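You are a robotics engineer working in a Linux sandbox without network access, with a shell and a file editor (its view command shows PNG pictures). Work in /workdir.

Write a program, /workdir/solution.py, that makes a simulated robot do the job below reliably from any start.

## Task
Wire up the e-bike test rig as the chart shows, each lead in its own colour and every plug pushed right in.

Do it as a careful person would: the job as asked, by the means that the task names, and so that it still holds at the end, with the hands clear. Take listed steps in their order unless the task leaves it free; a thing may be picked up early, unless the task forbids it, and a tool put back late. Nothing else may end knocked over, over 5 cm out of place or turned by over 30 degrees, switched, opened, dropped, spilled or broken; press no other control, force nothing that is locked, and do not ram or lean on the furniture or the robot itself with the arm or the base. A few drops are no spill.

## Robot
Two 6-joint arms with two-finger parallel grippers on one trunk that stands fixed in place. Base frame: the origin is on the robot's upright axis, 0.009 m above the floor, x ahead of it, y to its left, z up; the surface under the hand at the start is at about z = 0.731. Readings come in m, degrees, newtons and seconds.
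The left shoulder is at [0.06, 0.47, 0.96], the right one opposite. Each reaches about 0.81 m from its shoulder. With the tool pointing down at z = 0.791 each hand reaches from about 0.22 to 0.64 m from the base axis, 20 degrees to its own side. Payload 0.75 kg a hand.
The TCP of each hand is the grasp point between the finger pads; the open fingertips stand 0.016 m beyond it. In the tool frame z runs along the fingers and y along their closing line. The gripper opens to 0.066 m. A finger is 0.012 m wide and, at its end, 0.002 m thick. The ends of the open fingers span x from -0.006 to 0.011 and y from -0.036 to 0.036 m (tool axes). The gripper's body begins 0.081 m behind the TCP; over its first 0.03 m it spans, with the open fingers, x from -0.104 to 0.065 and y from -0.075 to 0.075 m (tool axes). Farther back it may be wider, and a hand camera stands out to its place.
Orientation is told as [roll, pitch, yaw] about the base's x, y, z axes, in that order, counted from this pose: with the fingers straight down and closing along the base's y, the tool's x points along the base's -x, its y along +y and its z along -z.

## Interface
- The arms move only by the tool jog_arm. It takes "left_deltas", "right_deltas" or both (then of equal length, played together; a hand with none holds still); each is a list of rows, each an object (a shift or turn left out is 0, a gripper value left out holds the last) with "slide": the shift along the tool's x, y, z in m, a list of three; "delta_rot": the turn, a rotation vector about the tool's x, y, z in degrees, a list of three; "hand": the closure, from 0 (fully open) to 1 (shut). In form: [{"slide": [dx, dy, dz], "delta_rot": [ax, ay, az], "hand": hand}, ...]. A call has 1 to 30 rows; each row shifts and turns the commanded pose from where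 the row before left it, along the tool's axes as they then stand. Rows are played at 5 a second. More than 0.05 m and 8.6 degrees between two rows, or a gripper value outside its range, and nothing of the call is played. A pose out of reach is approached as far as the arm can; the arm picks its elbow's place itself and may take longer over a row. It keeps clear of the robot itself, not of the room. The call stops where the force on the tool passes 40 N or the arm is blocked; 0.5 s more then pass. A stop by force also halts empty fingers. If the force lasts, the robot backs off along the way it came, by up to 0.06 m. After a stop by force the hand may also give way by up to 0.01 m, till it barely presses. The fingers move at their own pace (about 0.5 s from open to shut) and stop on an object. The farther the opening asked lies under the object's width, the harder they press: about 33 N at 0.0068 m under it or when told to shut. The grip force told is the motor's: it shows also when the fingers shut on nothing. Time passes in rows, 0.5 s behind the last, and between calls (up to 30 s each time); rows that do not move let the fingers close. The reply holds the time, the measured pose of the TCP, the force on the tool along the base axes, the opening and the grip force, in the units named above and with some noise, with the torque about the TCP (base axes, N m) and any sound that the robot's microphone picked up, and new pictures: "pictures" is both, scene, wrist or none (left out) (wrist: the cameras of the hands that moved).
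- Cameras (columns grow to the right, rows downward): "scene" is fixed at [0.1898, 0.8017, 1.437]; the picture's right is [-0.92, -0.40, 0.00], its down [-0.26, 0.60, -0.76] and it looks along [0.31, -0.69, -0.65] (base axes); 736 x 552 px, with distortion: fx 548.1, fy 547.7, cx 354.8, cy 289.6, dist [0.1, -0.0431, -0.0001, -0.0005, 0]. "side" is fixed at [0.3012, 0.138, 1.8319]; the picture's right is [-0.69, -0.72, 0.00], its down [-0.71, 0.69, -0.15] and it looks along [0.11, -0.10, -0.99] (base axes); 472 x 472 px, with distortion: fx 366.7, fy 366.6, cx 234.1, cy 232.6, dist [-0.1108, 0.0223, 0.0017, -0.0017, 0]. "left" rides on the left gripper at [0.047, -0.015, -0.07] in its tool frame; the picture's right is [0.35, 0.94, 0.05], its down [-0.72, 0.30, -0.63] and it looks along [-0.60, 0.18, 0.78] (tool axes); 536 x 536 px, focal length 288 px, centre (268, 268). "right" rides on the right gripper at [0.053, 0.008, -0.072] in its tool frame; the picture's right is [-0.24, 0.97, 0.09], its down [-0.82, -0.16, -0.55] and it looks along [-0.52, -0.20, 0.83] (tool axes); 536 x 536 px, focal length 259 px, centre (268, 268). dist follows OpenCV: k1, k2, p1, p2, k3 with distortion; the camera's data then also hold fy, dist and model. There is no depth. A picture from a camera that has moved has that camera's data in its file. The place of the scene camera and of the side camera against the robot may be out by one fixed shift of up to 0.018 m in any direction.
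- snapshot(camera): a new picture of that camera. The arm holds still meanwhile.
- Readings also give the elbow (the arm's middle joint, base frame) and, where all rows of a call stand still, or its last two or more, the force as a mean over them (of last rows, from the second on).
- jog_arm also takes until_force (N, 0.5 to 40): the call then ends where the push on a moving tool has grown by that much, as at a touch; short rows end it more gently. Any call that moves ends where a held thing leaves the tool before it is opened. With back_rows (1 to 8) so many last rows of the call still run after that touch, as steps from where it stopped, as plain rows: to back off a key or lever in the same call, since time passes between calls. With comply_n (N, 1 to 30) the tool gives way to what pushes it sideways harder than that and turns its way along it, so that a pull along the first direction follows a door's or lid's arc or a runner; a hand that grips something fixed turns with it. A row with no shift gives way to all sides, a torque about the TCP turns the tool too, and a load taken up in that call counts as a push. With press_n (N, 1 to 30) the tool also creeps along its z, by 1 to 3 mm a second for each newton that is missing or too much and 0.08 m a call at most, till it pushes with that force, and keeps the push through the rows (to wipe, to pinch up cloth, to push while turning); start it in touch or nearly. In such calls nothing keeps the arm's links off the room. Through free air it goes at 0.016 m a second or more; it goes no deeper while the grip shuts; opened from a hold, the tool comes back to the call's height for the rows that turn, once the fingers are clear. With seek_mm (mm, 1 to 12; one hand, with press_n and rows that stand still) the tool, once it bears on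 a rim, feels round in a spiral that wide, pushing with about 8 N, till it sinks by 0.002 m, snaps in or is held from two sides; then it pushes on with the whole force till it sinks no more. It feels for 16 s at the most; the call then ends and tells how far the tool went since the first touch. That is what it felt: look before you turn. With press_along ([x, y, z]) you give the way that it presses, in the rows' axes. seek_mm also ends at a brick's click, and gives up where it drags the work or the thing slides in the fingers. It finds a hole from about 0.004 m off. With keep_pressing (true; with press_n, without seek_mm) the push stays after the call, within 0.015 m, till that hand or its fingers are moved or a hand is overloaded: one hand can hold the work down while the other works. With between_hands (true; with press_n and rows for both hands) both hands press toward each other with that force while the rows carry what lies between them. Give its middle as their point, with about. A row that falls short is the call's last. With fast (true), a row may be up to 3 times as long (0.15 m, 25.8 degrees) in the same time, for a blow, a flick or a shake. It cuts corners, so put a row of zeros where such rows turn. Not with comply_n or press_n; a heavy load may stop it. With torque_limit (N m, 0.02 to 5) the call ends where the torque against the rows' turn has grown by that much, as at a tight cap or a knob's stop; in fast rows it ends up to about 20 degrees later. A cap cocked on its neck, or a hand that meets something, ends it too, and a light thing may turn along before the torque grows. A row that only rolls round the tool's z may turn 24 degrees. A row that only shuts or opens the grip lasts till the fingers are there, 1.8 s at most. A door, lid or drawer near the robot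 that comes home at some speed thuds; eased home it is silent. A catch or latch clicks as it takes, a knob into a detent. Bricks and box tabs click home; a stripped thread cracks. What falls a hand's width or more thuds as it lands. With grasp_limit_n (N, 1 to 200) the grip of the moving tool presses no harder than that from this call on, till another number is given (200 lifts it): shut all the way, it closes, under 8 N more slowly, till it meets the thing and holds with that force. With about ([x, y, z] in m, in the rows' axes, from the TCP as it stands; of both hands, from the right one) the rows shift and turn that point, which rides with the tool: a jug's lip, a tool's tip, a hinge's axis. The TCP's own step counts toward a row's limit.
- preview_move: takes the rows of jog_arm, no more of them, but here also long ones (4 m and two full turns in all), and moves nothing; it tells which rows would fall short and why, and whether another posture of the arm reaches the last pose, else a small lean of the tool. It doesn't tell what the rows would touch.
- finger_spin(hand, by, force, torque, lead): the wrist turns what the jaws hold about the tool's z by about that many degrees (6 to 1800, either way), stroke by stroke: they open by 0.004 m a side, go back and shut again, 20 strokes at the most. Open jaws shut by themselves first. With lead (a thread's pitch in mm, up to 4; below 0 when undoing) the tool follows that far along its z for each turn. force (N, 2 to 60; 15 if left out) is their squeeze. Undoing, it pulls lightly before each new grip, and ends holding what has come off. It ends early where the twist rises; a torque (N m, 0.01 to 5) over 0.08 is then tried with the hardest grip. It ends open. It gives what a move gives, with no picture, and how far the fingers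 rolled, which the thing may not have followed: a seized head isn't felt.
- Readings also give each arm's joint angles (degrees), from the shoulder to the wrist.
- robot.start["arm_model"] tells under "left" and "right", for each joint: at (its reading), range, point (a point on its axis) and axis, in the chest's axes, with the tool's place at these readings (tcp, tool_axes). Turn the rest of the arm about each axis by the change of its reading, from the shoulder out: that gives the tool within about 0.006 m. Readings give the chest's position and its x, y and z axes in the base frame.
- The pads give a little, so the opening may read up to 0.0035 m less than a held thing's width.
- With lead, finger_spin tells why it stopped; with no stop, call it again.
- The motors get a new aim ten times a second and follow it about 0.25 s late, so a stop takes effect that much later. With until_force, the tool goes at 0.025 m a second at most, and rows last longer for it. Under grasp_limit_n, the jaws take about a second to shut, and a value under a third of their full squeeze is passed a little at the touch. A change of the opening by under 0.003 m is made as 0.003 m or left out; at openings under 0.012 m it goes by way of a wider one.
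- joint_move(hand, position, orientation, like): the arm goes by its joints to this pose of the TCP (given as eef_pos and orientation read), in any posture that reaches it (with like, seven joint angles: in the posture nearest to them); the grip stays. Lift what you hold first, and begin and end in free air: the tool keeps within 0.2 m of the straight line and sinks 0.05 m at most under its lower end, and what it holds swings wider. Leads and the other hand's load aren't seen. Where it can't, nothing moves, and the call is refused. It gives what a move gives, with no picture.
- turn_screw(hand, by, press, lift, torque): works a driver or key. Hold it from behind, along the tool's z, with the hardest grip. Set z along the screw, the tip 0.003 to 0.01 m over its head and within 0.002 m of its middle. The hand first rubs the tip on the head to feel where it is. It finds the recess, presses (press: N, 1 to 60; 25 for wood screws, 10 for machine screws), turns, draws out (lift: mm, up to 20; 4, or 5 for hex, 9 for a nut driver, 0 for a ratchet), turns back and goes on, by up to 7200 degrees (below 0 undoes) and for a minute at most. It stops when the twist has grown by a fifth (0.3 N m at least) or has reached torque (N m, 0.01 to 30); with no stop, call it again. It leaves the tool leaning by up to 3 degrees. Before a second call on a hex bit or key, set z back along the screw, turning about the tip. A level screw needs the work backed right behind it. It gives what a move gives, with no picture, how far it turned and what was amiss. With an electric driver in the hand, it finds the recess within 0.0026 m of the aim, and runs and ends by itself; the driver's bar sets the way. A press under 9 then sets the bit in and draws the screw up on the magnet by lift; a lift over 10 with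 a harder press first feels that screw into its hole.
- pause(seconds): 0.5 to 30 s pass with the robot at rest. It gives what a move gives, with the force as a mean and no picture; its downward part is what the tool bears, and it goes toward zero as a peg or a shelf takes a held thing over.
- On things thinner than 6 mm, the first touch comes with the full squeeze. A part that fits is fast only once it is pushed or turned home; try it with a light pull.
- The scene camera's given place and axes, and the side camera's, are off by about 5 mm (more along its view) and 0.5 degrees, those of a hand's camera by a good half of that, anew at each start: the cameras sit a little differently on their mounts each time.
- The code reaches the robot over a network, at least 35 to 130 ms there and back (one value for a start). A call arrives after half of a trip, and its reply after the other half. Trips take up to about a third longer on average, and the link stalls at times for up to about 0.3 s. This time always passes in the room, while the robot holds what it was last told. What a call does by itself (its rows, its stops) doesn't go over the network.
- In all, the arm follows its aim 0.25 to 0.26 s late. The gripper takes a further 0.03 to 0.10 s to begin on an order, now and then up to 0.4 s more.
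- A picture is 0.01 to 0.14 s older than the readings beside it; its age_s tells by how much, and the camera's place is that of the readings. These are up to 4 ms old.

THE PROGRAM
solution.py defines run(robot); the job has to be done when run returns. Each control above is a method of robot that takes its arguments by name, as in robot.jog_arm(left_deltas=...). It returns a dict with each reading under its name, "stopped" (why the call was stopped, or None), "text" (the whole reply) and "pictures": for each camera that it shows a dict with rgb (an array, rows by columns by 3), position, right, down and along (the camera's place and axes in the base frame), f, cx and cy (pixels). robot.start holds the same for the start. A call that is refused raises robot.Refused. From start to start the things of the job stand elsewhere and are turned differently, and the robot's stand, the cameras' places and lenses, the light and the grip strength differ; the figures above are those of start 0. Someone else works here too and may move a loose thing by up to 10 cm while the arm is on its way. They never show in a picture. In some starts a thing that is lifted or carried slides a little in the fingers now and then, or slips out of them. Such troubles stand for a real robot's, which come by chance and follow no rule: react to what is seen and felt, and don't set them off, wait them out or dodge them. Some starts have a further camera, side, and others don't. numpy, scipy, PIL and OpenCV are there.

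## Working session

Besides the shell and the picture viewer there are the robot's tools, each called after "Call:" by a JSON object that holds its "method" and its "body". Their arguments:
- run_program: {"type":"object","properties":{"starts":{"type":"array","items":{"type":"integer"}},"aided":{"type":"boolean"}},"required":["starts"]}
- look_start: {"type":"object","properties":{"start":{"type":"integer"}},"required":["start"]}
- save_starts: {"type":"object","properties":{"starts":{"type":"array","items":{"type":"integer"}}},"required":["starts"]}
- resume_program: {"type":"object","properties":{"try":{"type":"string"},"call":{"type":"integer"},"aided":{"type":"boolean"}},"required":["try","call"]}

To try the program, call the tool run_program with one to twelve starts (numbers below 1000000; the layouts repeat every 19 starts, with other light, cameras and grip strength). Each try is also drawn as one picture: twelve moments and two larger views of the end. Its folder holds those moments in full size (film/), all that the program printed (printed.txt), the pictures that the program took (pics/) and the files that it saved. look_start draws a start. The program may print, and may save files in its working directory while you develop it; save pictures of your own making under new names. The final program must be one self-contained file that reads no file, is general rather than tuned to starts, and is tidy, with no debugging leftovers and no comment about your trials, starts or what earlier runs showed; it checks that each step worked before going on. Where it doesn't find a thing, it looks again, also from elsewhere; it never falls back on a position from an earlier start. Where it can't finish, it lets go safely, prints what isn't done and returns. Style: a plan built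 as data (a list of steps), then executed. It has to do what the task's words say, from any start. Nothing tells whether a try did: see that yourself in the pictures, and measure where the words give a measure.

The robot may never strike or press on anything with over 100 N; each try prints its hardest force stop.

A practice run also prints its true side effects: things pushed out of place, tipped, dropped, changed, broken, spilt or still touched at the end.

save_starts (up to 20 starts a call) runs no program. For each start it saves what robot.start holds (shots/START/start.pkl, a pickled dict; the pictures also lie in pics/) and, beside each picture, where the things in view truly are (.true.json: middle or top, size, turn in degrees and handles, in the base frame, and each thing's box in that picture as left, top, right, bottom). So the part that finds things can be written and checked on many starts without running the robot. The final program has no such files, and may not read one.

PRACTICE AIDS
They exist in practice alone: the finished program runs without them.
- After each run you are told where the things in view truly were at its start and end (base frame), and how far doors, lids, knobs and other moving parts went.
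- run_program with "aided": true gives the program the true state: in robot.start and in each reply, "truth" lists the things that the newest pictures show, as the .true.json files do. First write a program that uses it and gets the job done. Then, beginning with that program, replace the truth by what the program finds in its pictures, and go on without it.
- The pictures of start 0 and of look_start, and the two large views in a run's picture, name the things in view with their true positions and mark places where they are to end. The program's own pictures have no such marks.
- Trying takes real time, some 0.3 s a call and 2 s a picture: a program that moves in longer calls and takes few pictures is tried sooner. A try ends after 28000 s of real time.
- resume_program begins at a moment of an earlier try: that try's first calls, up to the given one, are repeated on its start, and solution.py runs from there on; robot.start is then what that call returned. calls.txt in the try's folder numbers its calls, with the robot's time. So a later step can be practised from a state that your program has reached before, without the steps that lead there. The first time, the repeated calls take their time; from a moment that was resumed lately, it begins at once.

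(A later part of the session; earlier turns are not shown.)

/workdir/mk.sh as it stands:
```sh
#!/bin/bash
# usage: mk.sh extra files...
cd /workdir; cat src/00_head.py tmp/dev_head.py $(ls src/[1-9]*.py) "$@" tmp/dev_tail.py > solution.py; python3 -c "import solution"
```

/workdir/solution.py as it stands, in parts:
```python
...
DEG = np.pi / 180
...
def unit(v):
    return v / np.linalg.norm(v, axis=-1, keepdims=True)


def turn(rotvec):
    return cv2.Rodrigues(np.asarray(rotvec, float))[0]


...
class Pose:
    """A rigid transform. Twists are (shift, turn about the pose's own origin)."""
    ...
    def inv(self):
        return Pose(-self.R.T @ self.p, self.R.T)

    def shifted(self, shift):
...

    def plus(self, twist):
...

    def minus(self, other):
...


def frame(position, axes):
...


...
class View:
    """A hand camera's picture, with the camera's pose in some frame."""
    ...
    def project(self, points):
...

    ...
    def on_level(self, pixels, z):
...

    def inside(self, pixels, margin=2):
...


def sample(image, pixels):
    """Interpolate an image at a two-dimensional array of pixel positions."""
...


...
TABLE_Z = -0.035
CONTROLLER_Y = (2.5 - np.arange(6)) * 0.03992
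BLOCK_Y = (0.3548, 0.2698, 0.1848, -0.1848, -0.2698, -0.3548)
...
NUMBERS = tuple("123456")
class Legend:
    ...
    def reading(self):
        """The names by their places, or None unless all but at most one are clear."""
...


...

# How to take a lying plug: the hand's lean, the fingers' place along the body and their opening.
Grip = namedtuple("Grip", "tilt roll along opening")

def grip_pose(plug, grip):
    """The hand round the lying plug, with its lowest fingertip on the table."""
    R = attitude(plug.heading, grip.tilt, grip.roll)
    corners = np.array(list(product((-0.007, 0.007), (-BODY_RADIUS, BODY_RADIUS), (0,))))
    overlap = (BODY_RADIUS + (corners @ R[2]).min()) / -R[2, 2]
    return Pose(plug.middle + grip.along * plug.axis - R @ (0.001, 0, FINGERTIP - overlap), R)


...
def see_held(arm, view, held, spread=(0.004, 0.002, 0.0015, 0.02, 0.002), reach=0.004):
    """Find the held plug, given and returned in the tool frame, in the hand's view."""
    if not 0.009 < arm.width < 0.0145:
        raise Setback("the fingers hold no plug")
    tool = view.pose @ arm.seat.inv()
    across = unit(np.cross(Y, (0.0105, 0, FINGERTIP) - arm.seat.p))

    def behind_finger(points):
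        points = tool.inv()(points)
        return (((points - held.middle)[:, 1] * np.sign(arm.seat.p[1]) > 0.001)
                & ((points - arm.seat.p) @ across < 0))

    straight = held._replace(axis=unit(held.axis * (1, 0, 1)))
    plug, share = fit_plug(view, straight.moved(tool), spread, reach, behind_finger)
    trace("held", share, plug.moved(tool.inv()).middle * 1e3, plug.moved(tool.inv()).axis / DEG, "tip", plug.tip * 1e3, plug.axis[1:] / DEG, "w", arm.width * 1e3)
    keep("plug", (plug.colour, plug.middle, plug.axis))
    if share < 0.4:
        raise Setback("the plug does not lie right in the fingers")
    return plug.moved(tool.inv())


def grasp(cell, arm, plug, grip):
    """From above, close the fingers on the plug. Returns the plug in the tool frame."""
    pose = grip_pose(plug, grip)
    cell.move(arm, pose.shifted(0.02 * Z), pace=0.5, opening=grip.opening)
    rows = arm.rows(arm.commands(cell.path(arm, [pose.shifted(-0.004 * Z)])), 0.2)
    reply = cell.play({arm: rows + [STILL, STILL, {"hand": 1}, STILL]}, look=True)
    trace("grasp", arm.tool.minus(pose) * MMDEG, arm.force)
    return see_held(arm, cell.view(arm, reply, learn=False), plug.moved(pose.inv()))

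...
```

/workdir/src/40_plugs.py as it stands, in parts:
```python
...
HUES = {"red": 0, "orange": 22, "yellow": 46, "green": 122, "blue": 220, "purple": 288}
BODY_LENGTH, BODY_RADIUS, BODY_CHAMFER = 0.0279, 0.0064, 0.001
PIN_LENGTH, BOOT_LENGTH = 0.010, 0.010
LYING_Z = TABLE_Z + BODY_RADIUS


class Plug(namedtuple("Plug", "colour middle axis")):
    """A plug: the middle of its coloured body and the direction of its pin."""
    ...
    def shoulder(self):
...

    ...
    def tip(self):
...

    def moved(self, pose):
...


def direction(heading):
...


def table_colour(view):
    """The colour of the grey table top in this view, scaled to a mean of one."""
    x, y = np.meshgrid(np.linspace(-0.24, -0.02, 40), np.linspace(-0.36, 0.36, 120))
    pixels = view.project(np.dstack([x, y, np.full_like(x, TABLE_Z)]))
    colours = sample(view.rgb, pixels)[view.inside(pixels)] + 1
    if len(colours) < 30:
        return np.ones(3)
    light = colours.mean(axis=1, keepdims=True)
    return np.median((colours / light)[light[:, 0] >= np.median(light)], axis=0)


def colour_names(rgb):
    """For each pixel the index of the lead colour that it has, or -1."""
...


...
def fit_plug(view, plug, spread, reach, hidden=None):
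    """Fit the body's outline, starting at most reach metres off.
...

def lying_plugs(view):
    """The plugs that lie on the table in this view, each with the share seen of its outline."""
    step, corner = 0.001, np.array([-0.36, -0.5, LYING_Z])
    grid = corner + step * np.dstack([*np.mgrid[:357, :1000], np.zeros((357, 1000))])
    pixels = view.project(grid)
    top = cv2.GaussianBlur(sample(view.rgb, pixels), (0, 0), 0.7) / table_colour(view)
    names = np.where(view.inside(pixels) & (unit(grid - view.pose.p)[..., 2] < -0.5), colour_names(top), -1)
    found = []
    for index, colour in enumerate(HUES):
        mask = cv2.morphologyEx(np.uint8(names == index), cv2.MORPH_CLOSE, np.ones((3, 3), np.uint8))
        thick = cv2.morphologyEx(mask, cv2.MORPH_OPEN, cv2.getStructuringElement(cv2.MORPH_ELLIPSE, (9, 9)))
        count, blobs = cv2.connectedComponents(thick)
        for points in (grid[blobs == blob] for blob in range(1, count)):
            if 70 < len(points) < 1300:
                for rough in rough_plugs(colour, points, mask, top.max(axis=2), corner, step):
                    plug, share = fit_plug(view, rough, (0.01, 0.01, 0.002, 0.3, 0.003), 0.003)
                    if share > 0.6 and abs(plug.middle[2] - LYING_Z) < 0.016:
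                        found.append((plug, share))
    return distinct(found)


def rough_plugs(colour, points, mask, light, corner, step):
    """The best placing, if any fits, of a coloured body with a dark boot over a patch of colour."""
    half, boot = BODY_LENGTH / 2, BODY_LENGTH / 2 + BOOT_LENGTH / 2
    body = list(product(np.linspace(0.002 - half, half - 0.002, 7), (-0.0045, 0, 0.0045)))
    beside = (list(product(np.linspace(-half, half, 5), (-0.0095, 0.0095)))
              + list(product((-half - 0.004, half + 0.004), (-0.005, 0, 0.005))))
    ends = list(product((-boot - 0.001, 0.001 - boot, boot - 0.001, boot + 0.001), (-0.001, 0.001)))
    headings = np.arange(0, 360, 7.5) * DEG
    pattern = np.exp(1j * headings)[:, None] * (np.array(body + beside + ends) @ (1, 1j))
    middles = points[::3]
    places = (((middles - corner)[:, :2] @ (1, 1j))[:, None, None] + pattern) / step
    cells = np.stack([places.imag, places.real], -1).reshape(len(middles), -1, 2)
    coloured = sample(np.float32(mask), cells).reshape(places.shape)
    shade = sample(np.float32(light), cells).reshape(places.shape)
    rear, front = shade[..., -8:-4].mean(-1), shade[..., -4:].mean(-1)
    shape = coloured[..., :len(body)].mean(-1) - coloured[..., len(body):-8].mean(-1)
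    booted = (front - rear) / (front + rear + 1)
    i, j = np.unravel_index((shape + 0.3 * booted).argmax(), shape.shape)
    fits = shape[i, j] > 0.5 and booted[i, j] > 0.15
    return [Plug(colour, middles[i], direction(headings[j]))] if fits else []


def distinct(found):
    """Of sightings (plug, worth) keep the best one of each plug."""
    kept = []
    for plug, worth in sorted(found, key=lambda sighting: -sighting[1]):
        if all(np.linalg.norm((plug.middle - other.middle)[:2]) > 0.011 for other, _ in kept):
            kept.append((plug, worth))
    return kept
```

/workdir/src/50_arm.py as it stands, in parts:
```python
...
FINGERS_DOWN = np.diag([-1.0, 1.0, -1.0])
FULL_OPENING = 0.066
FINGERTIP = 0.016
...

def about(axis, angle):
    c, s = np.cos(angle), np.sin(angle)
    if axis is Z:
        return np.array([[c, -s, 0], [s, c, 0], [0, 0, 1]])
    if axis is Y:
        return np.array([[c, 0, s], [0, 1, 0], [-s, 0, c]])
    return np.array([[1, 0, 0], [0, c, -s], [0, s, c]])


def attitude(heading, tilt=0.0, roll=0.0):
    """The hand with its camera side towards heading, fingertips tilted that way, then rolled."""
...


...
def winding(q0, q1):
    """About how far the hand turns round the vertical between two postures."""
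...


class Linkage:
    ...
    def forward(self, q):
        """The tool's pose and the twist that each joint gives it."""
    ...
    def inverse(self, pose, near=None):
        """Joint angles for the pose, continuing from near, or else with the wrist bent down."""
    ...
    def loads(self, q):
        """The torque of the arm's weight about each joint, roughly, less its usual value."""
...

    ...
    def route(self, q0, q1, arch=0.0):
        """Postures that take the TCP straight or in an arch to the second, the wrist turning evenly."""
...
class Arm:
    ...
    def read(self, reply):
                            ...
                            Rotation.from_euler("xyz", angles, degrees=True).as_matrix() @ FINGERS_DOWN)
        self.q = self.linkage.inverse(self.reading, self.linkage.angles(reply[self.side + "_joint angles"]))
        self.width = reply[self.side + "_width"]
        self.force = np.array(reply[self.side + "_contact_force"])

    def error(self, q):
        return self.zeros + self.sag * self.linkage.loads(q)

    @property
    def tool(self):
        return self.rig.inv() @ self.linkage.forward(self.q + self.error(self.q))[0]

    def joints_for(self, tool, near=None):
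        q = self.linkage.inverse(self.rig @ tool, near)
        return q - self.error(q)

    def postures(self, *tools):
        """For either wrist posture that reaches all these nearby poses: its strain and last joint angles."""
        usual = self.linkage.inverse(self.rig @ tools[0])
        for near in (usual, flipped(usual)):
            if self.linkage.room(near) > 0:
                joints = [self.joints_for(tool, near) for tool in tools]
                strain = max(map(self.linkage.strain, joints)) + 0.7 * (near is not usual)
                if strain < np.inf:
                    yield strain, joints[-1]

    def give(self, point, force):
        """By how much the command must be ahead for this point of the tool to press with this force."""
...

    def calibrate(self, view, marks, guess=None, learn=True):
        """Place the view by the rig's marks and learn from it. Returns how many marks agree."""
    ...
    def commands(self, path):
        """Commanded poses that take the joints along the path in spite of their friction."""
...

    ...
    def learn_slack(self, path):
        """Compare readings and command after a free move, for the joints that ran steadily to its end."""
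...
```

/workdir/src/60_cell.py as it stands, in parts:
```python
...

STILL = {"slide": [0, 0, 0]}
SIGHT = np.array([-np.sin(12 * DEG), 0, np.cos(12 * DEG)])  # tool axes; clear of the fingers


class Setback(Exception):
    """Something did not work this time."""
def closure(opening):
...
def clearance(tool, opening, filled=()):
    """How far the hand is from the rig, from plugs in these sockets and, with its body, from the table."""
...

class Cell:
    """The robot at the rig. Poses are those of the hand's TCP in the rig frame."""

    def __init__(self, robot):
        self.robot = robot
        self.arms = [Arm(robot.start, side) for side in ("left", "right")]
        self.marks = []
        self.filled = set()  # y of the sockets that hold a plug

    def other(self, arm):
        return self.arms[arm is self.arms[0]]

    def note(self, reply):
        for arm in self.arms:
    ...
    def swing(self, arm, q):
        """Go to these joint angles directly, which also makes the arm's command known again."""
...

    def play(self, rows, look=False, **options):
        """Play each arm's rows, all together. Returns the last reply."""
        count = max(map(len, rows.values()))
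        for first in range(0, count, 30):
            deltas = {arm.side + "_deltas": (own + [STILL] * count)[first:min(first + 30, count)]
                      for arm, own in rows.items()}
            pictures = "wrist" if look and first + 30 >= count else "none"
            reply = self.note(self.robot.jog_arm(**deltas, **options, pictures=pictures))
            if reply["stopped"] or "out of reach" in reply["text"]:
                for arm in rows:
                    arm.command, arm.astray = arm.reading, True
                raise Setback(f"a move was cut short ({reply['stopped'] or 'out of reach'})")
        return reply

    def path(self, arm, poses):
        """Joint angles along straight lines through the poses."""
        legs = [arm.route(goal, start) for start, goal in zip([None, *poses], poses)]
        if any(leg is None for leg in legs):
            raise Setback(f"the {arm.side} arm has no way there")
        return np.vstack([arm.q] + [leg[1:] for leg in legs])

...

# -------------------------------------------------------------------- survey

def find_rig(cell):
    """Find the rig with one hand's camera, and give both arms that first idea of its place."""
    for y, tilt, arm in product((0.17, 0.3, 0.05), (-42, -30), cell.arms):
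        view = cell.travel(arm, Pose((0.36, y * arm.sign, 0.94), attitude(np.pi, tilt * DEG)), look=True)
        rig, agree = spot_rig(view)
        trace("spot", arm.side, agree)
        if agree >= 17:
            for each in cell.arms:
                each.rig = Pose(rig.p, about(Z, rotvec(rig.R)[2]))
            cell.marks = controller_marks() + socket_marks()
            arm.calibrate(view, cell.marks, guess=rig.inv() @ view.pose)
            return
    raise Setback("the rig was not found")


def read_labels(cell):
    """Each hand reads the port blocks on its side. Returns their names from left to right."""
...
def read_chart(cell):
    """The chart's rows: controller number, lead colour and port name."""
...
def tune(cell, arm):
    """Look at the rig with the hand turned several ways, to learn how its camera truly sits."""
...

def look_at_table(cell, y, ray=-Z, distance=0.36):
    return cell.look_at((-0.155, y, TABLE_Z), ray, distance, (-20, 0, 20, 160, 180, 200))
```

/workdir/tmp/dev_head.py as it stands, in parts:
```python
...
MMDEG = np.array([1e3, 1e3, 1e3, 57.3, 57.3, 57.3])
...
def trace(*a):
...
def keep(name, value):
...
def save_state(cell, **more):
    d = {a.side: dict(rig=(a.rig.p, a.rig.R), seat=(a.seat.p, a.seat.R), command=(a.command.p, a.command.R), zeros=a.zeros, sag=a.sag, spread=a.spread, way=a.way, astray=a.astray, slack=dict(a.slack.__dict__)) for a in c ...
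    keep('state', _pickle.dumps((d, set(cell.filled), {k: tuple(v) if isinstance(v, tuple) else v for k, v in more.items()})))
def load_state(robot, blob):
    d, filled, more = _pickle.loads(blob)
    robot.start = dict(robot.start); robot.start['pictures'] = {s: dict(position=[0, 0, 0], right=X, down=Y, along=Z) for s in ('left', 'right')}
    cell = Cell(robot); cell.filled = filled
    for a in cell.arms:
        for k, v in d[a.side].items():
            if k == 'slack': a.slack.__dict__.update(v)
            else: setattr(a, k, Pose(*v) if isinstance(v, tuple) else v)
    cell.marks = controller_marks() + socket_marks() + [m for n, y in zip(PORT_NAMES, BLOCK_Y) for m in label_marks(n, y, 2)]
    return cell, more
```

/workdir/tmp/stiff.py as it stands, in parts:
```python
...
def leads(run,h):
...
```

```bash
cd /workdir && python3 - <<'E'
s=open('src/50_arm.py').read()
s=s.replace('''    @property
    def tool(self):
        return self.rig.inv() @ self.linkage.forward(self.q + self.error(self.q))[0]
''','''    def tool_at(self, q):
        return self.rig.inv() @ self.linkage.forward(q + self.error(q))[0]

    @property
    def tool(self):
        return self.tool_at(self.q)
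''')
s=s.replace('''                strain = max(map(self.linkage.strain, joints)) + 0.7 * (near is not usual)
                if strain < np.inf:
                    yield strain, joints[-1]
''','''                strain = max(map(self.linkage.strain, joints)) + 0.7 * (near is not usual)
                if strain < np.inf:
                    yield Choice(strain, joints[-1])
''')
s=s.replace('''def about(axis, angle):''','''# A way to do something: how bad it is, the joint angles that it begins with, and what it is.
Choice = namedtuple("Choice", "cost q what", defaults=(np.inf, None, None))


def cheapest(choices):
    return min(choices, key=lambda choice: choice.cost, default=Choice())


def about(axis, angle):''').replace("radian\n\n\n# A way","radian\n\n# A way")
open('src/50_arm.py','w').write(s)

s=open('src/40_plugs.py').read()
a=s.index("def lying_plugs(view):");b=s.index("def rough_plugs")
s=s[:a]+'''def top_view(view):
    """The table as seen from above: its colours, and where the view shows it."""
    pixels = view.project(GRID)
    top = cv2.GaussianBlur(sample(view.rgb, pixels), (0, 0), 0.7) / table_colour(view)
    return top, view.inside(pixels) & (unit(GRID - view.pose.p)[..., 2] < -0.5)


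def lying_plugs(view, names, light):
    """The plugs that lie on the table, given the lead colours and the brightness of its top view."""
    found = []
    for index, colour in enumerate(HUES):
        mask = cv2.morphologyEx(np.uint8(names == index), cv2.MORPH_CLOSE, np.ones((3, 3), np.uint8))
        thick = cv2.morphologyEx(mask, cv2.MORPH_OPEN, cv2.getStructuringElement(cv2.MORPH_ELLIPSE, (9, 9)))
        count, blobs = cv2.connectedComponents(thick)
        for points in (GRID[blobs == blob] for blob in range(1, count)):
            if 70 < len(points) < 1300:
                for rough in rough_plugs(colour, points, mask, light):
                    plug, share = fit_plug(view, rough, (0.01, 0.01, 0.002, 0.3, 0.003), 0.003)
                    if share > 0.6 and abs(plug.middle[2] - LYING_Z) < 0.016:
                        found.append((plug, share))
    kept = []
    for plug, _ in sorted(found, key=lambda sighting: -sighting[1]):
        if all(apart(plug.middle, other.middle) > 0.011 for other in kept):
            kept.append(plug)
    return kept


'''+s[b:s.index("\n\ndef distinct")]
s=s.replace("def rough_plugs(colour, points, mask, light, corner, step):","def rough_plugs(colour, points, mask, light):")
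s=s.replace("(middles - corner)[:, :2] @ (1, 1j))[:, None, None] + pattern) / step","(middles - GRID[0, 0])[:, :2] @ (1, 1j))[:, None, None] + pattern) / GRID_STEP")
s=s.replace("LYING_Z = TABLE_Z + BODY_RADIUS\n","LYING_Z = TABLE_Z + BODY_RADIUS\nGRID_STEP = 0.001\nGRID = (-0.36, -0.5, LYING_Z) + GRID_STEP * np.dstack([*np.mgrid[:357, :1000], np.zeros((357, 1000))])\n")
s=s.replace('''def table_colour(view):''','''def apart(a, b):
    """The distance between points as seen from above."""
    return np.linalg.norm((a - b)[..., :2], axis=-1)


def plugged(colour, y, depth=PIN_LENGTH):
    """A plug whose pin is this deep in the socket at y."""
    return Plug(colour, np.array([depth - PIN_LENGTH - BODY_LENGTH / 2, y, 0]), X)


def table_colour(view):''')
open('src/40_plugs.py','w').write(s)

s=open('src/60_cell.py').read()
a=s.index("    def path(self, arm, poses):");b=s.index("# -------------------------------------------------------------------- survey")
s=s[:a]+'''    def follow(self, arm, path, pace=1.0, opening=None, look=False):
        """Take the arm through the postures in free air; with look, return the view from the last."""
        rows = arm.rows(arm.commands(path), pace) + [STILL] * (2 if look else 1)
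        if opening is not None:
            rows[0]["hand"] = closure(opening)
        reply = self.play(arm, rows, look, fast=pace > 1)
        if not arm.astray:
            arm.learn_slack(path)
        return self.view(arm, reply) if look else None

    def move(self, arm, *poses, **manner):
        """Take the hand straight through poses that are close by."""
        return self.follow(arm, straight_path(arm, poses), **manner)

    def view(self, arm, reply, learn=True):
        view = View(reply["pictures"][arm.side], arm.tool @ arm.seat)
        view.agree = arm.calibrate(view, self.marks, learn=learn) if self.marks else 0
        view.tool = view.pose @ arm.seat.inv()
        keep(arm.side, (view.pose.p, view.pose.R))
        return view

    def fly(self, arm, q, pace=2.0, **manner):
        """Take the hand to a posture by a way that keeps clear of the table and the rig."""
        if arm.tool.p[2] < CARRY_Z - 0.005:
            self.move(arm, arm.tool.shifted((CARRY_Z + 0.012 - arm.tool.p[2]) * Z), pace=0.5)
        path = max((arm.linkage.route(arm.q, q, arch) for arch in (0, 0.03, 0.07, 0.14)),
                   key=lambda path: min(0.015, *(clearance(arm.tool_at(q), arm.width, self.filled) for q in path)))
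        if arm.astray or arm.q[4] * q[4] < 0:
            for stage in np.array_split(path[1:], 1 + len(path) // 14):
                self.swing(arm, stage[-1])
            path = arm.linkage.route(arm.q, q)
        return self.follow(arm, path, pace, **manner)

    def rest(self, arm):
        """Let the hand wait high up in front of its own shoulder."""
        pose = Pose(arm.linkage.shoulder + (0.3, -0.04 * arm.sign, 0.02), FINGERS_DOWN)
        if np.linalg.norm(arm.reading.p - pose.p) > 0.05:
            self.fly(arm, arm.linkage.inverse(pose))

    def travel(self, arm, choice, **manner):
        """Fly to the chosen posture, with the other hand out of the way."""
        if choice.cost == np.inf:
            raise Setback(f"the {arm.side} arm cannot reach there")
        self.rest(self.arms[arm is self.arms[0]])
        return self.fly(arm, choice.q, **manner)

    def look_at(self, target, ray, distance, headings, arms=None):
        """Look at the target along about this ray, with the arm that does so most easily."""
        choices = []
        for heading, tilt, roll in product(headings, range(-70, 51, 10), (-30, -15, 0, 15, 30)):
            R = attitude(heading * DEG, tilt * DEG, roll * DEG)
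            askew = np.arccos(min(R @ SIGHT @ unit(np.array(ray)), 1)) / DEG
            for arm in (arms or self.arms) if askew < 40 else ():
                pose = Pose(target - R @ (distance * SIGHT + arm.seat.p), R)
                q = arm.joints_for(pose)
                if clearance(pose, FULL_OPENING) > 0.035:
                    cost = 0.4 * arm.linkage.strain(q) + (askew / 12) ** 2 + 0.3 * np.abs(q - arm.q).max()
                    choices.append(Choice(cost, q, arm))
        best = cheapest(choices)
        if best.cost == np.inf:
            raise Setback("no hand can look there")
        return self.travel(best.what, best, look=True, opening=FULL_OPENING)


'''+s[b:]
a=s.index("    def play(self");b=s.index("    def follow(")
s=s[:a]+'''    def play(self, arm, rows, look=False, **options):
        """Play the arm's rows. Returns the last reply."""
        for first in range(0, len(rows), 30):
            options[arm.side + "_deltas"] = rows[first:first + 30]
            options["pictures"] = "wrist" if look and first + 30 >= len(rows) else "none"
            reply = self.note(self.robot.jog_arm(**options))
            if reply["stopped"] or "out of reach" in reply["text"]:
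                arm.command, arm.astray = arm.reading, True
                raise Setback(f"a move was cut short ({reply['stopped'] or 'out of reach'})")
        return reply

'''+s[b:]
s=s.replace('''    def other(self, arm):
        return self.arms[arm is self.arms[0]]

''','')
s=s.replace('''        self.filled = set()  # y of the sockets that hold a plug
''','''        self.filled = {}  # for the y of each socket that holds a plug, its colour
        self.leads = np.full(GRID.shape[:2], -1)  # the lead colour last seen at each point of the table
        self.hints = {}  # for each colour, the y at which a loose plug was last seen
''')
s=s.replace('''class Cell:''','''def straight_path(arm, poses):
    """Postures along straight lines through the poses."""
    path = [arm.q]
    for pose in poses:
        q = arm.joints_for(pose, path[-1])
        if arm.linkage.room(q) < 0:
            raise Setback(f"the {arm.side} arm cannot reach there")
        path.extend(arm.linkage.route(path[-1], q)[1:])
    return np.array(path)


class Cell:''')
s=s.replace('''STILL = {"slide": [0, 0, 0]}
''','''STILL = {"slide": [0, 0, 0]}
CARRY_Z = 0.032
''')
s=s.replace('''        view = cell.travel(arm, Pose((0.36, y * arm.sign, 0.94), attitude(np.pi, tilt * DEG)), look=True)
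''','''        pose = Pose((0.36, y * arm.sign, 0.94), attitude(np.pi, tilt * DEG))
        view = cell.travel(arm, cheapest(arm.postures(pose)), look=True)
''')
a=s.index("def look_at_table")
s=s[:a]+'''def past_fingers(view, points):
    """Which points the view shows beyond the fingertips, where the fingers cannot hide them."""
    edge = view.tool((0.0105, 0, FINGERTIP)) - view.pose.p
    return (points - view.pose.p) @ np.cross(view.tool.R[:, 1], edge) > 0


def loose_plugs(cell, view):
    """The plugs that lie loose in this view. Also notes where the leads run."""
    top, shown = top_view(view)
    names = np.where(shown, colour_names(top), -1)
    cell.leads = np.where(shown & past_fingers(view, GRID) | (names >= 0), names, cell.leads)
    seated = [view.on_level(view.project(plugged(colour, y).middle), LYING_Z) for y, colour in cell.filled.items()]
    plugs = [plug for plug in lying_plugs(view, names, top.max(axis=2))
             if all(apart(plug.middle, middle) > 0.012 for middle in seated)]
    cell.hints.update({plug.colour: plug.middle[1] for plug in plugs})
    trace("loose", *[f"{p.colour}({p.middle[0]*1e3:.0f},{p.middle[1]*1e3:.0f},{p.middle[2]*1e3:.1f},{p.heading/DEG:.0f})" for p in plugs])
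    keep("loose", [tuple(p) for p in plugs])
    return plugs


def look_at_table(cell, y, ray=-Z, distance=0.33):
    return loose_plugs(cell, cell.look_at((-0.145, y, TABLE_Z), ray, distance, (-20, 0, 20, 160, 180, 200)))


def find_plugs(cell, colour):
    """Look for loose plugs of this colour, first where one was last seen, then from elsewhere."""
    hint = np.clip(cell.hints.get(colour, 0), -0.3, 0.3)
    places = sorted((hint, -0.3, -0.1, 0.1, 0.3), key=lambda y: abs(y - hint))
    for (ray, distance), y in product(((-Z, 0.33), (0.4 * X - Z, 0.26)), places):
        with suppress(Setback):
            plugs = [plug for plug in look_at_table(cell, y, ray, distance) if plug.colour == colour]
            if plugs:
                return plugs
    raise Setback(f"no loose {colour} plug was found")
'''
open('src/60_cell.py','w').write(s)
E
cat > src/70_pick.py <<'E'


# ------------------------------------------------- picking up and putting down

# How to take a lying plug: the hand's lean, the fingers' place along the body and their opening.
Grip = namedtuple("Grip", "tilt roll along opening", defaults=(25 * DEG, 0, -0.003, 0.024))
HOVER_OPENING = 0.036
LEAD_SPAN = 0.3  # how far a lead's loose end may be taken from the plugged one


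def grip_pose(plug, grip):
    """The hand round the lying plug, with its lowest fingertip on the table."""
    R = attitude(plug.heading, grip.tilt, grip.roll)
    overlap = (BODY_RADIUS - np.abs(R[2, :2]) @ (0.007, BODY_RADIUS)) / -R[2, 2]
    return Pose(plug.middle + grip.along * plug.axis - R @ (0.001, 0, FINGERTIP - overlap), R)


def in_hand(plug, grip):
    return plug.moved(grip_pose(plug, grip).inv())


def descent(cell, arm, pose, plug, opening):
    """The best posture from which to lower the hand to this pose at a plug on the table."""
    hover = pose.shifted(0.07 * Z - 0.03 * plug.axis)
    best = cheapest(arm.postures(pose, hover))
    if best.cost == np.inf:
        return best
    room = min(clearance(pose, opening, cell.filled), clearance(hover, HOVER_OPENING, cell.filled))
    return best._replace(cost=best.cost + (max(0.008 - room, 0) / 0.003) ** 2) if room > 0 else Choice()


def crowding(cell, plug, along, half_length, half_width, ignored=-1):
    """How many square centimetres of lead lie in a rectangle on the plug's axis, the plug aside."""
    near = (cell.leads >= 0) & (cell.leads != ignored)
    offsets = GRID[near] - plug.middle
    ahead, aside = offsets @ plug.axis, np.abs(offsets @ np.cross(Z, plug.axis))
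    own = (cell.leads[near] == list(HUES).index(plug.colour)) & (aside < BODY_RADIUS + 0.0025)
    return np.sum((np.abs(ahead - along) < half_length) & (aside < half_width) & ~own) * (GRID_STEP / 0.01) ** 2


def free_grip(cell, plug, grip):
    """The grip with the fingers placed where the leads are least in their way."""
    return cheapest(Choice(6 * crowding(cell, plug, along + 0.002, 0.009, opening / 2 + 0.004)
                           + ((along - grip.along) / 0.006) ** 2 + (grip.opening - opening) / 0.01,
                           what=grip._replace(along=along, opening=opening))
                    for along, opening in product((-0.008, -0.0055, -0.003, 0, 0.003), (grip.opening, 0.02)))


def grips_plug(arm):
    return 0.009 < arm.width < 0.0145


def see_held(arm, view, spread=(0.004, 0.002, 0.0015, 0.02, 0.002), reach=0.004):
    """Find the held plug in the hand's view. Returns it in the rig frame."""
    if not grips_plug(arm):
        raise Setback("the fingers hold no plug")
    expected = arm.held._replace(axis=unit(arm.held.axis * (1, 0, 1))).moved(view.tool)
    camera_side = view.tool.R[:, 1] * np.sign(arm.seat.p[1])

    def behind_finger(points):
        return ((points - expected.middle) @ camera_side > 0.001) & ~past_fingers(view, points)

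    plug, share = fit_plug(view, expected, spread, reach, behind_finger)
    trace("held", share, plug.moved(view.tool.inv()).middle * 1e3, plug.moved(view.tool.inv()).axis / DEG, "tip", plug.tip * 1e3, plug.axis[1:] / DEG, "w", arm.width * 1e3)
    keep("plug", (plug.colour, plug.middle, plug.axis))
    if share < 0.6:
        raise Setback("the plug does not lie right in the fingers")
    arm.held = plug.moved(view.tool.inv())
    return plug


def pick_up(cell, arm, plug, grip):
    """From above, close the fingers on the plug."""
    pose = grip_pose(plug, grip)
    cell.move(arm, pose.shifted(0.05 * Z), pose.shifted(0.02 * Z), pace=0.4, opening=grip.opening)
    rows = arm.rows(arm.commands(straight_path(arm, [pose.shifted(-0.003 * Z)])), 0.15)
    cell.play(arm, rows + [STILL])
    trace("grasp", grip, arm.tool.minus(pose) * MMDEG, arm.force)
    arm.held = in_hand(plug, grip)
    cell.play(arm, [{"hand": 1}, STILL])
    if not grips_plug(arm):
        raise Setback("the fingers did not get the plug")
    see_held(arm, cell.move(arm, pose.shifted((CARRY_Z - LYING_Z) * Z - 0.02 * plug.axis), pace=0.3, look=True))


def laying_pose(held, spot, roll=0.0):
    """The hand's pose that puts the held plug where the spot plug is."""
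    R = attitude(0, np.arctan2(held.axis[2], held.axis[0]))
    R = about(Z, spot.heading) @ about(X, roll) @ turn(np.cross(R @ held.axis, X)) @ R
    return Pose(spot.middle - R @ held.middle, R)


def parking(cell, arm, held, q, y):
    """The best free spot for the held plug, from which one of the arms can take it to the socket at y."""
    start = arm.tool_at(q)(held.middle)
    takers = [(each, entry(cell, each, in_hand(plugged(held.colour, y), Grip()), y).cost) for each in cell.arms]
    anchors = [np.array([-0.05, socket, 0]) for socket, colour in cell.filled.items() if colour == held.colour]
    open_table = cv2.distanceTransform(np.uint8(cell.leads < 0), cv2.DIST_L2, 3) * GRID_STEP
    spots = []
    for middle, heading in product(GRID[140:290:12, 160:850:12].reshape(-1, 3), np.arange(-60, 61, 30) * DEG):
        if all(apart(middle, anchor) < LEAD_SPAN for anchor in anchors):
            spot = Plug(held.colour, middle, direction(heading))
            cells = np.int32((middle + np.outer((-0.025, -0.008, 0.008, 0.02), spot.axis) - GRID[0, 0]) / GRID_STEP)
            tight = np.maximum(1 - open_table[cells[:, 0], cells[:, 1]] / (0.008, 0.022, 0.022, 0.012), 0)
            spots.append(Choice(2 * tight.sum() + 6 * apart(middle, start) + 2 * abs(middle[1] - y)
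                                + 0.5 * heading ** 2 + ((middle[0] + 0.14) / 0.08) ** 2, what=spot))
    best = Choice()
    for cost, _, spot in sorted(spots, key=lambda choice: choice.cost):
        if cost + min(onward for _, onward in takers) >= best.cost:
            break
        laying = descent(cell, arm, laying_pose(held, spot), spot, Grip().opening)
        if cost + laying.cost < best.cost:
            cost += laying.cost + twisting(q, laying.q) + min(
                onward + descent(cell, taker, grip_pose(spot, Grip()), spot, Grip().opening).cost
                for taker, onward in takers if onward < np.inf)
            best = cheapest([best, Choice(cost, laying.q, spot)])
    return best


def twisting(q0, q1):
    """The cost of turning a held plug between two postures: its lead must not get wound up."""
    return (winding(q0, q1) / (110 * DEG)) ** 2 + 0.5 * (q0[4] * q1[4] < 0)


def let_go(cell, arm):
    """Take the push off the hand, and open the fingers a little."""
    easy = arm.q + arm.slack.lead(arm.linkage.loads(arm.q), np.zeros(6))
    rows = arm.rows([arm.linkage.forward(easy)[0]], 0.15)
    arm.held = None
    cell.play(arm, rows + [STILL, STILL, {"hand": closure(Grip().opening)}])


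def put_down(cell, arm, y):
    """Lay the held plug on a free spot, from which it can be taken to the socket at y."""
    choice = parking(cell, arm, arm.held, arm.q, y)
    cell.travel(arm, choice, pace=0.8)
    trace("park", choice.cost, choice.what.middle * 1e3, choice.what.heading / DEG, choice.q / DEG)
    pose = laying_pose(arm.held, choice.what)
    cell.move(arm, pose.shifted(0.05 * Z), pose.shifted(0.015 * Z), pace=0.4)
    cell.play(arm, arm.rows(arm.commands(straight_path(arm, [pose.shifted(-0.001 * Z)])), 0.15))
    cell.hints[arm.held.colour] = pose.p[1]
    let_go(cell, arm)
    cell.move(arm, pose.shifted(0.06 * Z), pace=0.4)
E
cat > src/80_insert.py <<'E'


# ----------------------------------------------------------------- plugging in

TAPER_DEPTH = 0.0015  # a pin that stops short of this has missed the socket
STAYING_DEPTH = 0.005  # from here on a plug stays in the socket by itself
HOME_DEPTH = PIN_LENGTH - 0.0008
PUSH_STEP, FORCE_STEP, FORCE_LIMIT = 0.0012, 1.5, 33


def socket_pose(held, y, depth, roll, rise=0.0):
    """The hand's pose that puts the held plug's pin this deep into the socket at y."""
    return laying_pose(held, plugged(held.colour, y, depth), roll).shifted(rise * Z)


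def entry(cell, arm, held, y, q=None):
    """The best posture, and the hand's roll, for bringing the held plug from posture q to the socket."""
    choices = []
    for roll in np.array([0, -7, 7, -14, 14, -21, 21]) * DEG:
        home = socket_pose(held, y, PIN_LENGTH, roll)
        if clearance(home, Grip().opening, cell.filled.keys() - {y}) > 0.001:
            for strain, first, _ in arm.postures(home, socket_pose(held, y, -0.04, roll, CARRY_Z)):
                cost = strain + (roll / (12 * DEG)) ** 2 + (0 if q is None else twisting(q, first))
                choices.append(Choice(cost, first, roll))
    return cheapest(choices)


def push(cell, arm, plug, y, roll, rise=0.0):
    """Push the held plug, last seen as given, straight on into the socket. Returns whether it snapped.

    The arm is soft and the plug pivots easily in the fingers. So the hand goes in short steps, is
    steered back onto the socket's axis after each, and pushes harder only while the plug sticks.
    """
    held = plug.moved(arm.tool.inv())
    lead, force, aim, since_snap = arm.command.minus(arm.reading), 0.0, plug.tip[0], 0
    for _ in range(45):
        plug = held.moved(arm.tool)
        depth, off_axis = plug.tip[0], (plug.middle - (0, y, rise)) * (0, 1, 1)
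        stuck = aim - depth > 0.0005 and depth > -0.001
        trace("push", force, plug.tip * 1e3 - y * 1e3 * Y, arm.rig.R.T @ arm.force, lead[:3] * 1e3)
        if (depth > PIN_LENGTH + 0.001 or since_snap > 2 or -arm.force @ arm.rig.R[:, 0] > FORCE_LIMIT
                or stuck and depth < TAPER_DEPTH and force > 4):
            break
        force += FORCE_STEP * stuck
        wide = depth < 0 and np.linalg.norm(off_axis) > 0.0006 - 0.2 * depth
        aim = min(aim, depth) + PUSH_STEP * (0.3 if wide else 1)
        lead[:3] -= 0.5 * arm.rig.R @ off_axis
        target = arm.linkage.forward(arm.joints_for(socket_pose(held, y, aim, roll, rise), arm.q))[0]
        reply = cell.play(arm, arm.rows([target.plus(lead + arm.give(held.tip, force * X))], 0.15))
        since_snap += since_snap > 0 or "snap" in str(reply.get("heard"))
    return since_snap > 0


def depth_seen(view, colour, y):
    """How deep a plug of this colour is in the socket at y, or None if the view shows none there."""
    fits = [fit_plug(view, plugged(colour, y, depth), (0.004, 0.001, 0.0007, 0.03, 0.02), 0.003)
            for depth in (PIN_LENGTH, STAYING_DEPTH)]
    plug, share = max(fits, key=lambda fit: fit[1])
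    trace("seen", colour, y, share, plug.tip * 1e3 - y * 1e3 * Y, plug.axis[1:] / DEG)
    keep("plug", (plug.colour, plug.middle, plug.axis))
    return plug.tip[0] if share > 0.55 and abs(plug.tip[1] - y) < 0.003 else None


def leave(cell, arm, y):
    """Leave the held plug in the socket, draw the hand back and see that the plug is right in."""
    colour = cell.filled[y] = arm.held.colour
    let_go(cell, arm)
    view = cell.move(arm, arm.tool.shifted(0.045 * Z - 0.025 * X), pace=0.3, look=True)
    depth = depth_seen(view, colour, y)
    if depth is None:
        del cell.filled[y]
        raise Setback("the plug did not stay in the socket")
    if depth < HOME_DEPTH:
        raise Setback("the plug is not right in")


def plug_in(cell, arm, y):
    """Take the held plug to the socket at y, push it in and leave it there."""
    choice = entry(cell, arm, arm.held, y, arm.q)
    see_held(arm, cell.travel(arm, choice, pace=0.8, look=True))
    roll = choice.what
    trace("entry", choice.cost, roll / DEG, choice.q / DEG)
    for rise in (0.0003, 0.0023, -0.0017):
        cell.move(arm, socket_pose(arm.held, y, -0.026, roll, rise + 0.006),
                  socket_pose(arm.held, y, -0.014, roll, rise + 0.003), pace=0.25)
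        view = cell.move(arm, socket_pose(arm.held, y, -0.007, roll, rise + 0.001), pace=0.08, look=True)
        plug = see_held(arm, view)
        with suppress(Setback):
            if push(cell, arm, plug, y, roll, rise):
                return leave(cell, arm, y)
        plug = see_held(arm, cell.view(arm, cell.play(arm, [STILL], look=True), learn=False))
        if plug.tip[0] > STAYING_DEPTH:
            return leave(cell, arm, y)
        cell.move(arm, arm.tool.shifted(-0.02 * X), pace=0.15)
    raise Setback("the plug did not go into the socket")


def press_home(cell, colour, y):
    """Take hold again of a plug that is only part of the way in, and push it home."""
    held = in_hand(plugged(colour, y), Grip(along=-0.006))
    held = held._replace(middle=held.middle - 0.002 * Z)
    choice, arm = min(((entry(cell, arm, held, y), arm) for arm in cell.arms), key=lambda pair: pair[0].cost)
    roll = choice.what
    depth = depth_seen(cell.travel(arm, choice, opening=Grip().opening, look=True), colour, y)
    if depth is None:
        del cell.filled[y]
        raise Setback("the plug has come out of the socket")
    if depth < HOME_DEPTH:
        cell.move(arm, socket_pose(held, y, depth - 0.012, roll, 0.012), pace=0.25)
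        cell.move(arm, socket_pose(held, y, depth, roll), pace=0.08)
        arm.held = held
        plug = see_held(arm, cell.view(arm, cell.play(arm, [{"hand": 1}, STILL], look=True), learn=False))
        with suppress(Setback):
            push(cell, arm, plug, y, roll)
        leave(cell, arm, y)
E
cat > src/90_plan.py <<'E'


# -------------------------------------------------------------------- the plan

Step = namedtuple("Step", "colour socket y")
Pick = namedtuple("Pick", "arm plug grip direct")  # if not direct, the plug is first laid down elsewhere
DETOUR_COST = 5
FIRM_GRIPS = [Grip(tilt * DEG, roll * DEG) for tilt, roll in product((25, 19, 12, 31), (0, -9, 9))]
ANY_GRIPS = [Grip(tilt * DEG, roll * DEG, opening=opening) for tilt, roll, opening
             in product((25, 12, 0, -12), (0, -10, 10, -20, 20, -28, 28), (0.024, 0.02))]


def choose_pick(cell, plugs, y):
    """Which of the plugs to take for the socket at y, and how."""
    def picks(grips, direct):
        for plug in plugs:
            crowd = free_grip(cell, plug, Grip()).cost - 10 * plug.middle[0]
            for arm, grip in product(cell.arms, grips):
                strain, q, _ = descent(cell, arm, grip_pose(plug, grip), plug, grip.opening)
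                lean = ((grip.tilt - Grip().tilt) / (12 * DEG)) ** 2 + (grip.roll / (10 * DEG)) ** 2
                if strain < np.inf:
                    yield Choice(strain + crowd + lean * (1 if direct else 0.3), q, Pick(arm, plug, grip, direct))

    def with_rest(choice):
        arm, plug, grip, direct = choice.what
        if direct:
            return choice._replace(cost=choice.cost + entry(cell, arm, in_hand(plug, grip), y, choice.q).cost)
        rest = parking(cell, arm, in_hand(plug, grip), choice.q, y)
        return choice._replace(cost=choice.cost + rest.cost + DETOUR_COST)

    best = cheapest(map(with_rest, picks(FIRM_GRIPS, True)))
    if best.cost > DETOUR_COST + 2:
        detours = list(picks(ANY_GRIPS, False))
        for arm, tilted in product(cell.arms, (True, False)):
            choice = cheapest(c for c in detours if c.what.arm is arm and (c.what.grip.tilt > 20 * DEG) == tilted)
            if choice.cost + DETOUR_COST < best.cost:
                best = cheapest([best, with_rest(choice)])
    if best.cost == np.inf:
        raise Setback("no hand can take the plug where it lies")
    trace("pick", best.cost, best.what.arm.side, best.what.plug.middle * 1e3, best.what.plug.heading / DEG, np.array(best.what.grip[:2]) / DEG, best.what.direct, best.q / DEG)
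    return best


def fetch(cell, step):
    """Pick up a loose plug for this step, after a close look at it. Returns how it was taken."""
    plugs = find_plugs(cell, step.colour)
    for _ in range(4):
        choice = choose_pick(cell, plugs, step.y)
        arm, expected, grip, _ = choice.what
        view = cell.travel(arm, choice, opening=HOVER_OPENING, look=True)
        plugs = [plug for plug in loose_plugs(cell, view) if plug.colour == step.colour]
        for plug in plugs:
            if apart(plug.middle, expected.middle) < 0.012 and plug.axis @ expected.axis > 0.97:
                pick_up(cell, arm, plug, free_grip(cell, plug, grip).what)
                return choice.what
        plugs = plugs or find_plugs(cell, step.colour)
    raise Setback("the plug was not where it had been seen")


def connect(cell, step):
    """Bring a plug to the step's socket, by way of the table if it has to change hands."""
    if step.y in cell.filled:
        return press_home(cell, step.colour, step.y)
    for _ in range(3):
        pick = fetch(cell, step)
        if pick.direct:
            return plug_in(cell, pick.arm, step.y)
        put_down(cell, pick.arm, step.y)
    raise Setback("the plug could not be brought within reach of the socket")


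def free_hands(cell, y):
    """After a setback, lay down what a hand still holds."""
    for arm in cell.arms:
        if arm.held and arm.width > 0.006 and arm.tool(arm.held.middle)[2] > LYING_Z + 0.01:
            with suppress(Setback):
                cell.move(arm, arm.tool.shifted(-np.clip(arm.tool.p[0] + 0.06, 0, 0.04) * X), pace=0.2)
                put_down(cell, arm, y)
        if arm.held:
            with suppress(Setback):
                let_go(cell, arm)


def carry_out(cell, step, tries=4):
    """Do one step. Returns whether its plug was seen to be right in."""
    for _ in range(tries):
        try:
            trace("STEP", step)
            connect(cell, step)
            return True
        except Setback as setback:
            print(f"{step.colour} lead to {step.socket}: {setback}")
            trace("SETBACK", setback)
            free_hands(cell, step.y)
    return False


def inspect(cell, plan):
    """Look along the sockets. Returns the steps whose plugs are not seen to be right in."""
    faulty = []
    for y in (0.27, 0.06, -0.06, -0.27):
        steps = [step for step in plan if step.y * y > 0 and abs(step.y - y) < 0.1]
        with suppress(Setback):
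            view = cell.look_at((-0.01, y, 0), 0.25 * X - Z, 0.19, (-40, -20, 0, 20, 40, 160, 180, 200))
            steps = [step for step in steps if (depth_seen(view, step.colour, step.y) or 0) < HOME_DEPTH]
        faulty += steps
    return [step for step in plan if step in faulty]


def make_plan(cell):
    """One step for each plug. Leads that lie nearest to the rig go first, so that none gets buried."""
    find_rig(cell)
    ports = dict(zip(read_labels(cell), BLOCK_Y))
    chart = read_chart(cell)
    for arm in cell.arms:
        tune(cell, arm)
    nearness = {}
    for y in (-0.27, 0, 0.27):
        with suppress(Setback):
            for plug in look_at_table(cell, y):
                nearness[plug.colour] = max(nearness.get(plug.colour, -1), plug.middle[0])
    plan = []
    for number, colour, port in sorted(chart, key=lambda row: -nearness.get(row[1], -1)):
        ends = [Step(colour, f"controller {number}", CONTROLLER_Y[NUMBERS.index(number)]),
                Step(colour, port, ports[port])]
        plan += sorted(ends, key=lambda step: abs(step.y - cell.hints.get(colour, 0)))
    return plan


def run(robot):
    cell = Cell(robot)
    try:
        plan = make_plan(cell)
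    except Setback as setback:
        print(f"Nothing is wired: {setback}.")
        return
    undone = plan
    for _ in range(3):
        for step in undone:
            carry_out(cell, step)
        undone = inspect(cell, plan)
        if not undone:
            break
    for arm in cell.arms:
        with suppress(Setback):
            cell.rest(arm)
    for step in undone:
        print(f"Not done: {step.colour} lead to {step.socket}.")
    print(f"{len(plan) - len(undone)} of {len(plan)} plugs are right in.")
E
cat > tmp/short.py <<'E'

_mp=make_plan
def run(robot):
    cell=Cell(robot);plan=make_plan(cell)
    for step in plan[:4]:
        save_state(cell);carry_out(cell,step,2)
    print(inspect(cell,plan[:4]))
E
python3 - <<'E'
s=open('/workdir/tmp/dev_head.py').read()
s=s.replace("set(cell.filled)","(dict(cell.filled), dict(cell.hints))").replace("cell.filled = filled","cell.filled, cell.hints = filled")
open('/workdir/tmp/dev_head.py','w').write(s)
E
./mk.sh tmp/short.py; python3 -m pyflakes solution.py 2>&1 | head
```

```text
python3.13: No module named pyflakes
```

Call:
{"method": "run_program", "body": {"starts": [0,13]}}

```text
start 0: the program ran to its end; ended at 231 s after 143 calls; force stops 0; side effects: none; picture: runs/013_start0/film.png
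truly, at the start (base frame, m): yellow lead middle [0.431, -0.004, 0.747]; yellow plug middle [0.436, 0.122, 0.737], turned -4.0 degrees; yellow plug middle [0.484, 0.103, 0.737], turned -26.0 degrees; red lead middle [0.376, -0.114, 0.736]; red plug middle [0.305, -0.22, 0.737], turned 156.0 degrees; red plug middle [0.35, -0.232, 0.737], turned 158.0 degrees; purple lead middle [0.417, -0.165, 0.736]; purple plug middle [0.385, -0.285, 0.737], turned 173.0 degrees; purple plug middle [0.435, -0.29, 0.737], turned -1.0 degrees; green lead middle [0.279, 0.319, 0.731]; green plug middle [0.318, 0.438, 0.737], turned -30.0 degrees; green plug middle [0.359, 0.414, 0.737], turned -30.0 degrees; orange lead middle [0.291, 0.103, 0.734]; orange plug middle [0.306, 0.227, 0.737], turned -18.0 degrees; orange plug middle [0.352, 0.212, 0.737], turned -14.0 degrees; blue lead middle [0.443, 0.342, 0.734]
truly, at the end (base frame, m): yellow lead middle [0.471, 0.112, 0.744]; yellow plug middle [0.551, 0.202, 0.766], turned 135.0 degrees; yellow plug middle [0.553, 0.178, 0.737], turned -26.0 degrees; red lead middle [0.37, -0.004, 0.736]; red plug middle [0.319, -0.118, 0.738], turned -8.0 degrees; red plug middle [0.368, -0.129, 0.738], turned -11.0 degrees; purple lead middle [0.411, -0.042, 0.735]; purple plug middle [0.395, -0.17, 0.738], turned -179.0 degrees; purple plug middle [0.436, -0.159, 0.738], turned 2.0 degrees; green lead middle [0.279, 0.319, 0.731]; green plug middle [0.318, 0.438, 0.737], turned -30.0 degrees; green plug middle [0.359, 0.414, 0.737], turned -30.0 degrees; orange lead middle [0.295, 0.096, 0.734]; orange plug middle [0.306, 0.227, 0.737], turned -18.0 degrees; orange plug middle [0.392, 0.184, 0.738], turned -35.0 degrees; blue lead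 middle [0.42, -0.018, 0.748]
blue lead to HORN: the right arm cannot get there (it found no way there; nothing moved)
blue lead to HORN: no loose blue plug was found
yellow lead to HEADLAMP: no hand can take the plug where it lies
yellow lead to HEADLAMP: no hand can take the plug where it lies
[Step(colour='blue', socket='HORN', y=-0.1848), Step(colour='yellow', socket='HEADLAMP', y=0.1848)]
real 296 cpu 21 pics 51

start 13: the program ran to its end; ended at 266 s after 149 calls; force stops 0; side effects: none; picture: runs/013_start13/film.png
truly, at the start (base frame, m): yellow lead middle [0.532, -0.351, 0.752]; yellow plug middle [0.471, -0.242, 0.756], turned 19.0 degrees; yellow plug middle [0.517, -0.227, 0.756], turned 28.0 degrees; red lead middle [0.422, -0.444, 0.752]; red plug middle [0.397, -0.566, 0.756], turned 0.0 degrees; red plug middle [0.444, -0.567, 0.756], turned 180.0 degrees; purple lead middle [0.4, -0.515, 0.757]; purple plug middle [0.423, -0.635, 0.756], turned -6.0 degrees; purple plug middle [0.491, -0.595, 0.756], turned -143.0 degrees; green lead middle [0.445, -0.026, 0.752]; green plug middle [0.4, 0.091, 0.756], turned 12.0 degrees; green plug middle [0.447, 0.099, 0.756], turned 10.0 degrees; orange lead middle [0.5, -0.281, 0.754]; orange plug middle [0.462, -0.163, 0.756], turned 4.0 degrees; orange plug middle [0.51, -0.16, 0.756], turned -176.0 degrees; blue lead middle [0.576, -0.053, 0.752]
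truly, at the end (base frame, m): yellow lead middle [0.482, -0.25, 0.752]; yellow plug middle [0.532, -0.102, 0.756], turned -26.0 degrees; yellow plug middle [0.519, -0.198, 0.756], turned 18.0 degrees; red lead middle [0.422, -0.444, 0.752]; red plug middle [0.397, -0.566, 0.756], turned -1.0 degrees; red plug middle [0.444, -0.567, 0.756], turned 180.0 degrees; purple lead middle [0.4, -0.515, 0.757]; purple plug middle [0.423, -0.635, 0.756], turned -6.0 degrees; purple plug middle [0.491, -0.595, 0.756], turned -143.0 degrees; green lead middle [0.425, -0.029, 0.752]; green plug middle [0.4, 0.093, 0.756], turned 6.0 degrees; green plug middle [0.448, 0.094, 0.756], turned 180.0 degrees; orange lead middle [0.499, -0.279, 0.754]; orange plug middle [0.465, -0.162, 0.756], turned 179.0 degrees; orange plug middle [0.522, -0.156, 0.756], turned -176.0 degrees; blue lead middle [0.474, -0.348, 0.763]
blue lead to controller 6: the plug does not lie right in the fingers
blue lead to controller 6: the right arm cannot get there (it found no way there; nothing moved)
yellow lead to controller 1: the right arm cannot get there (it found no way there; nothing moved)
yellow lead to controller 1: the right arm cannot get there (it found no way there; nothing moved)
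yellow lead to HEADLAMP: the right arm cannot get there (it found no way there; nothing moved)
yellow lead to HEADLAMP: the right arm cannot get there (it found no way there; nothing moved)
[Step(colour='blue', socket='controller 6', y=np.float64(-0.0998)), Step(colour='yellow', socket='controller 1', y=np.float64(0.0998)), Step(colour='yellow', socket='HEADLAMP', y=0.1848)]
real 341 cpu 20 pics 40
```

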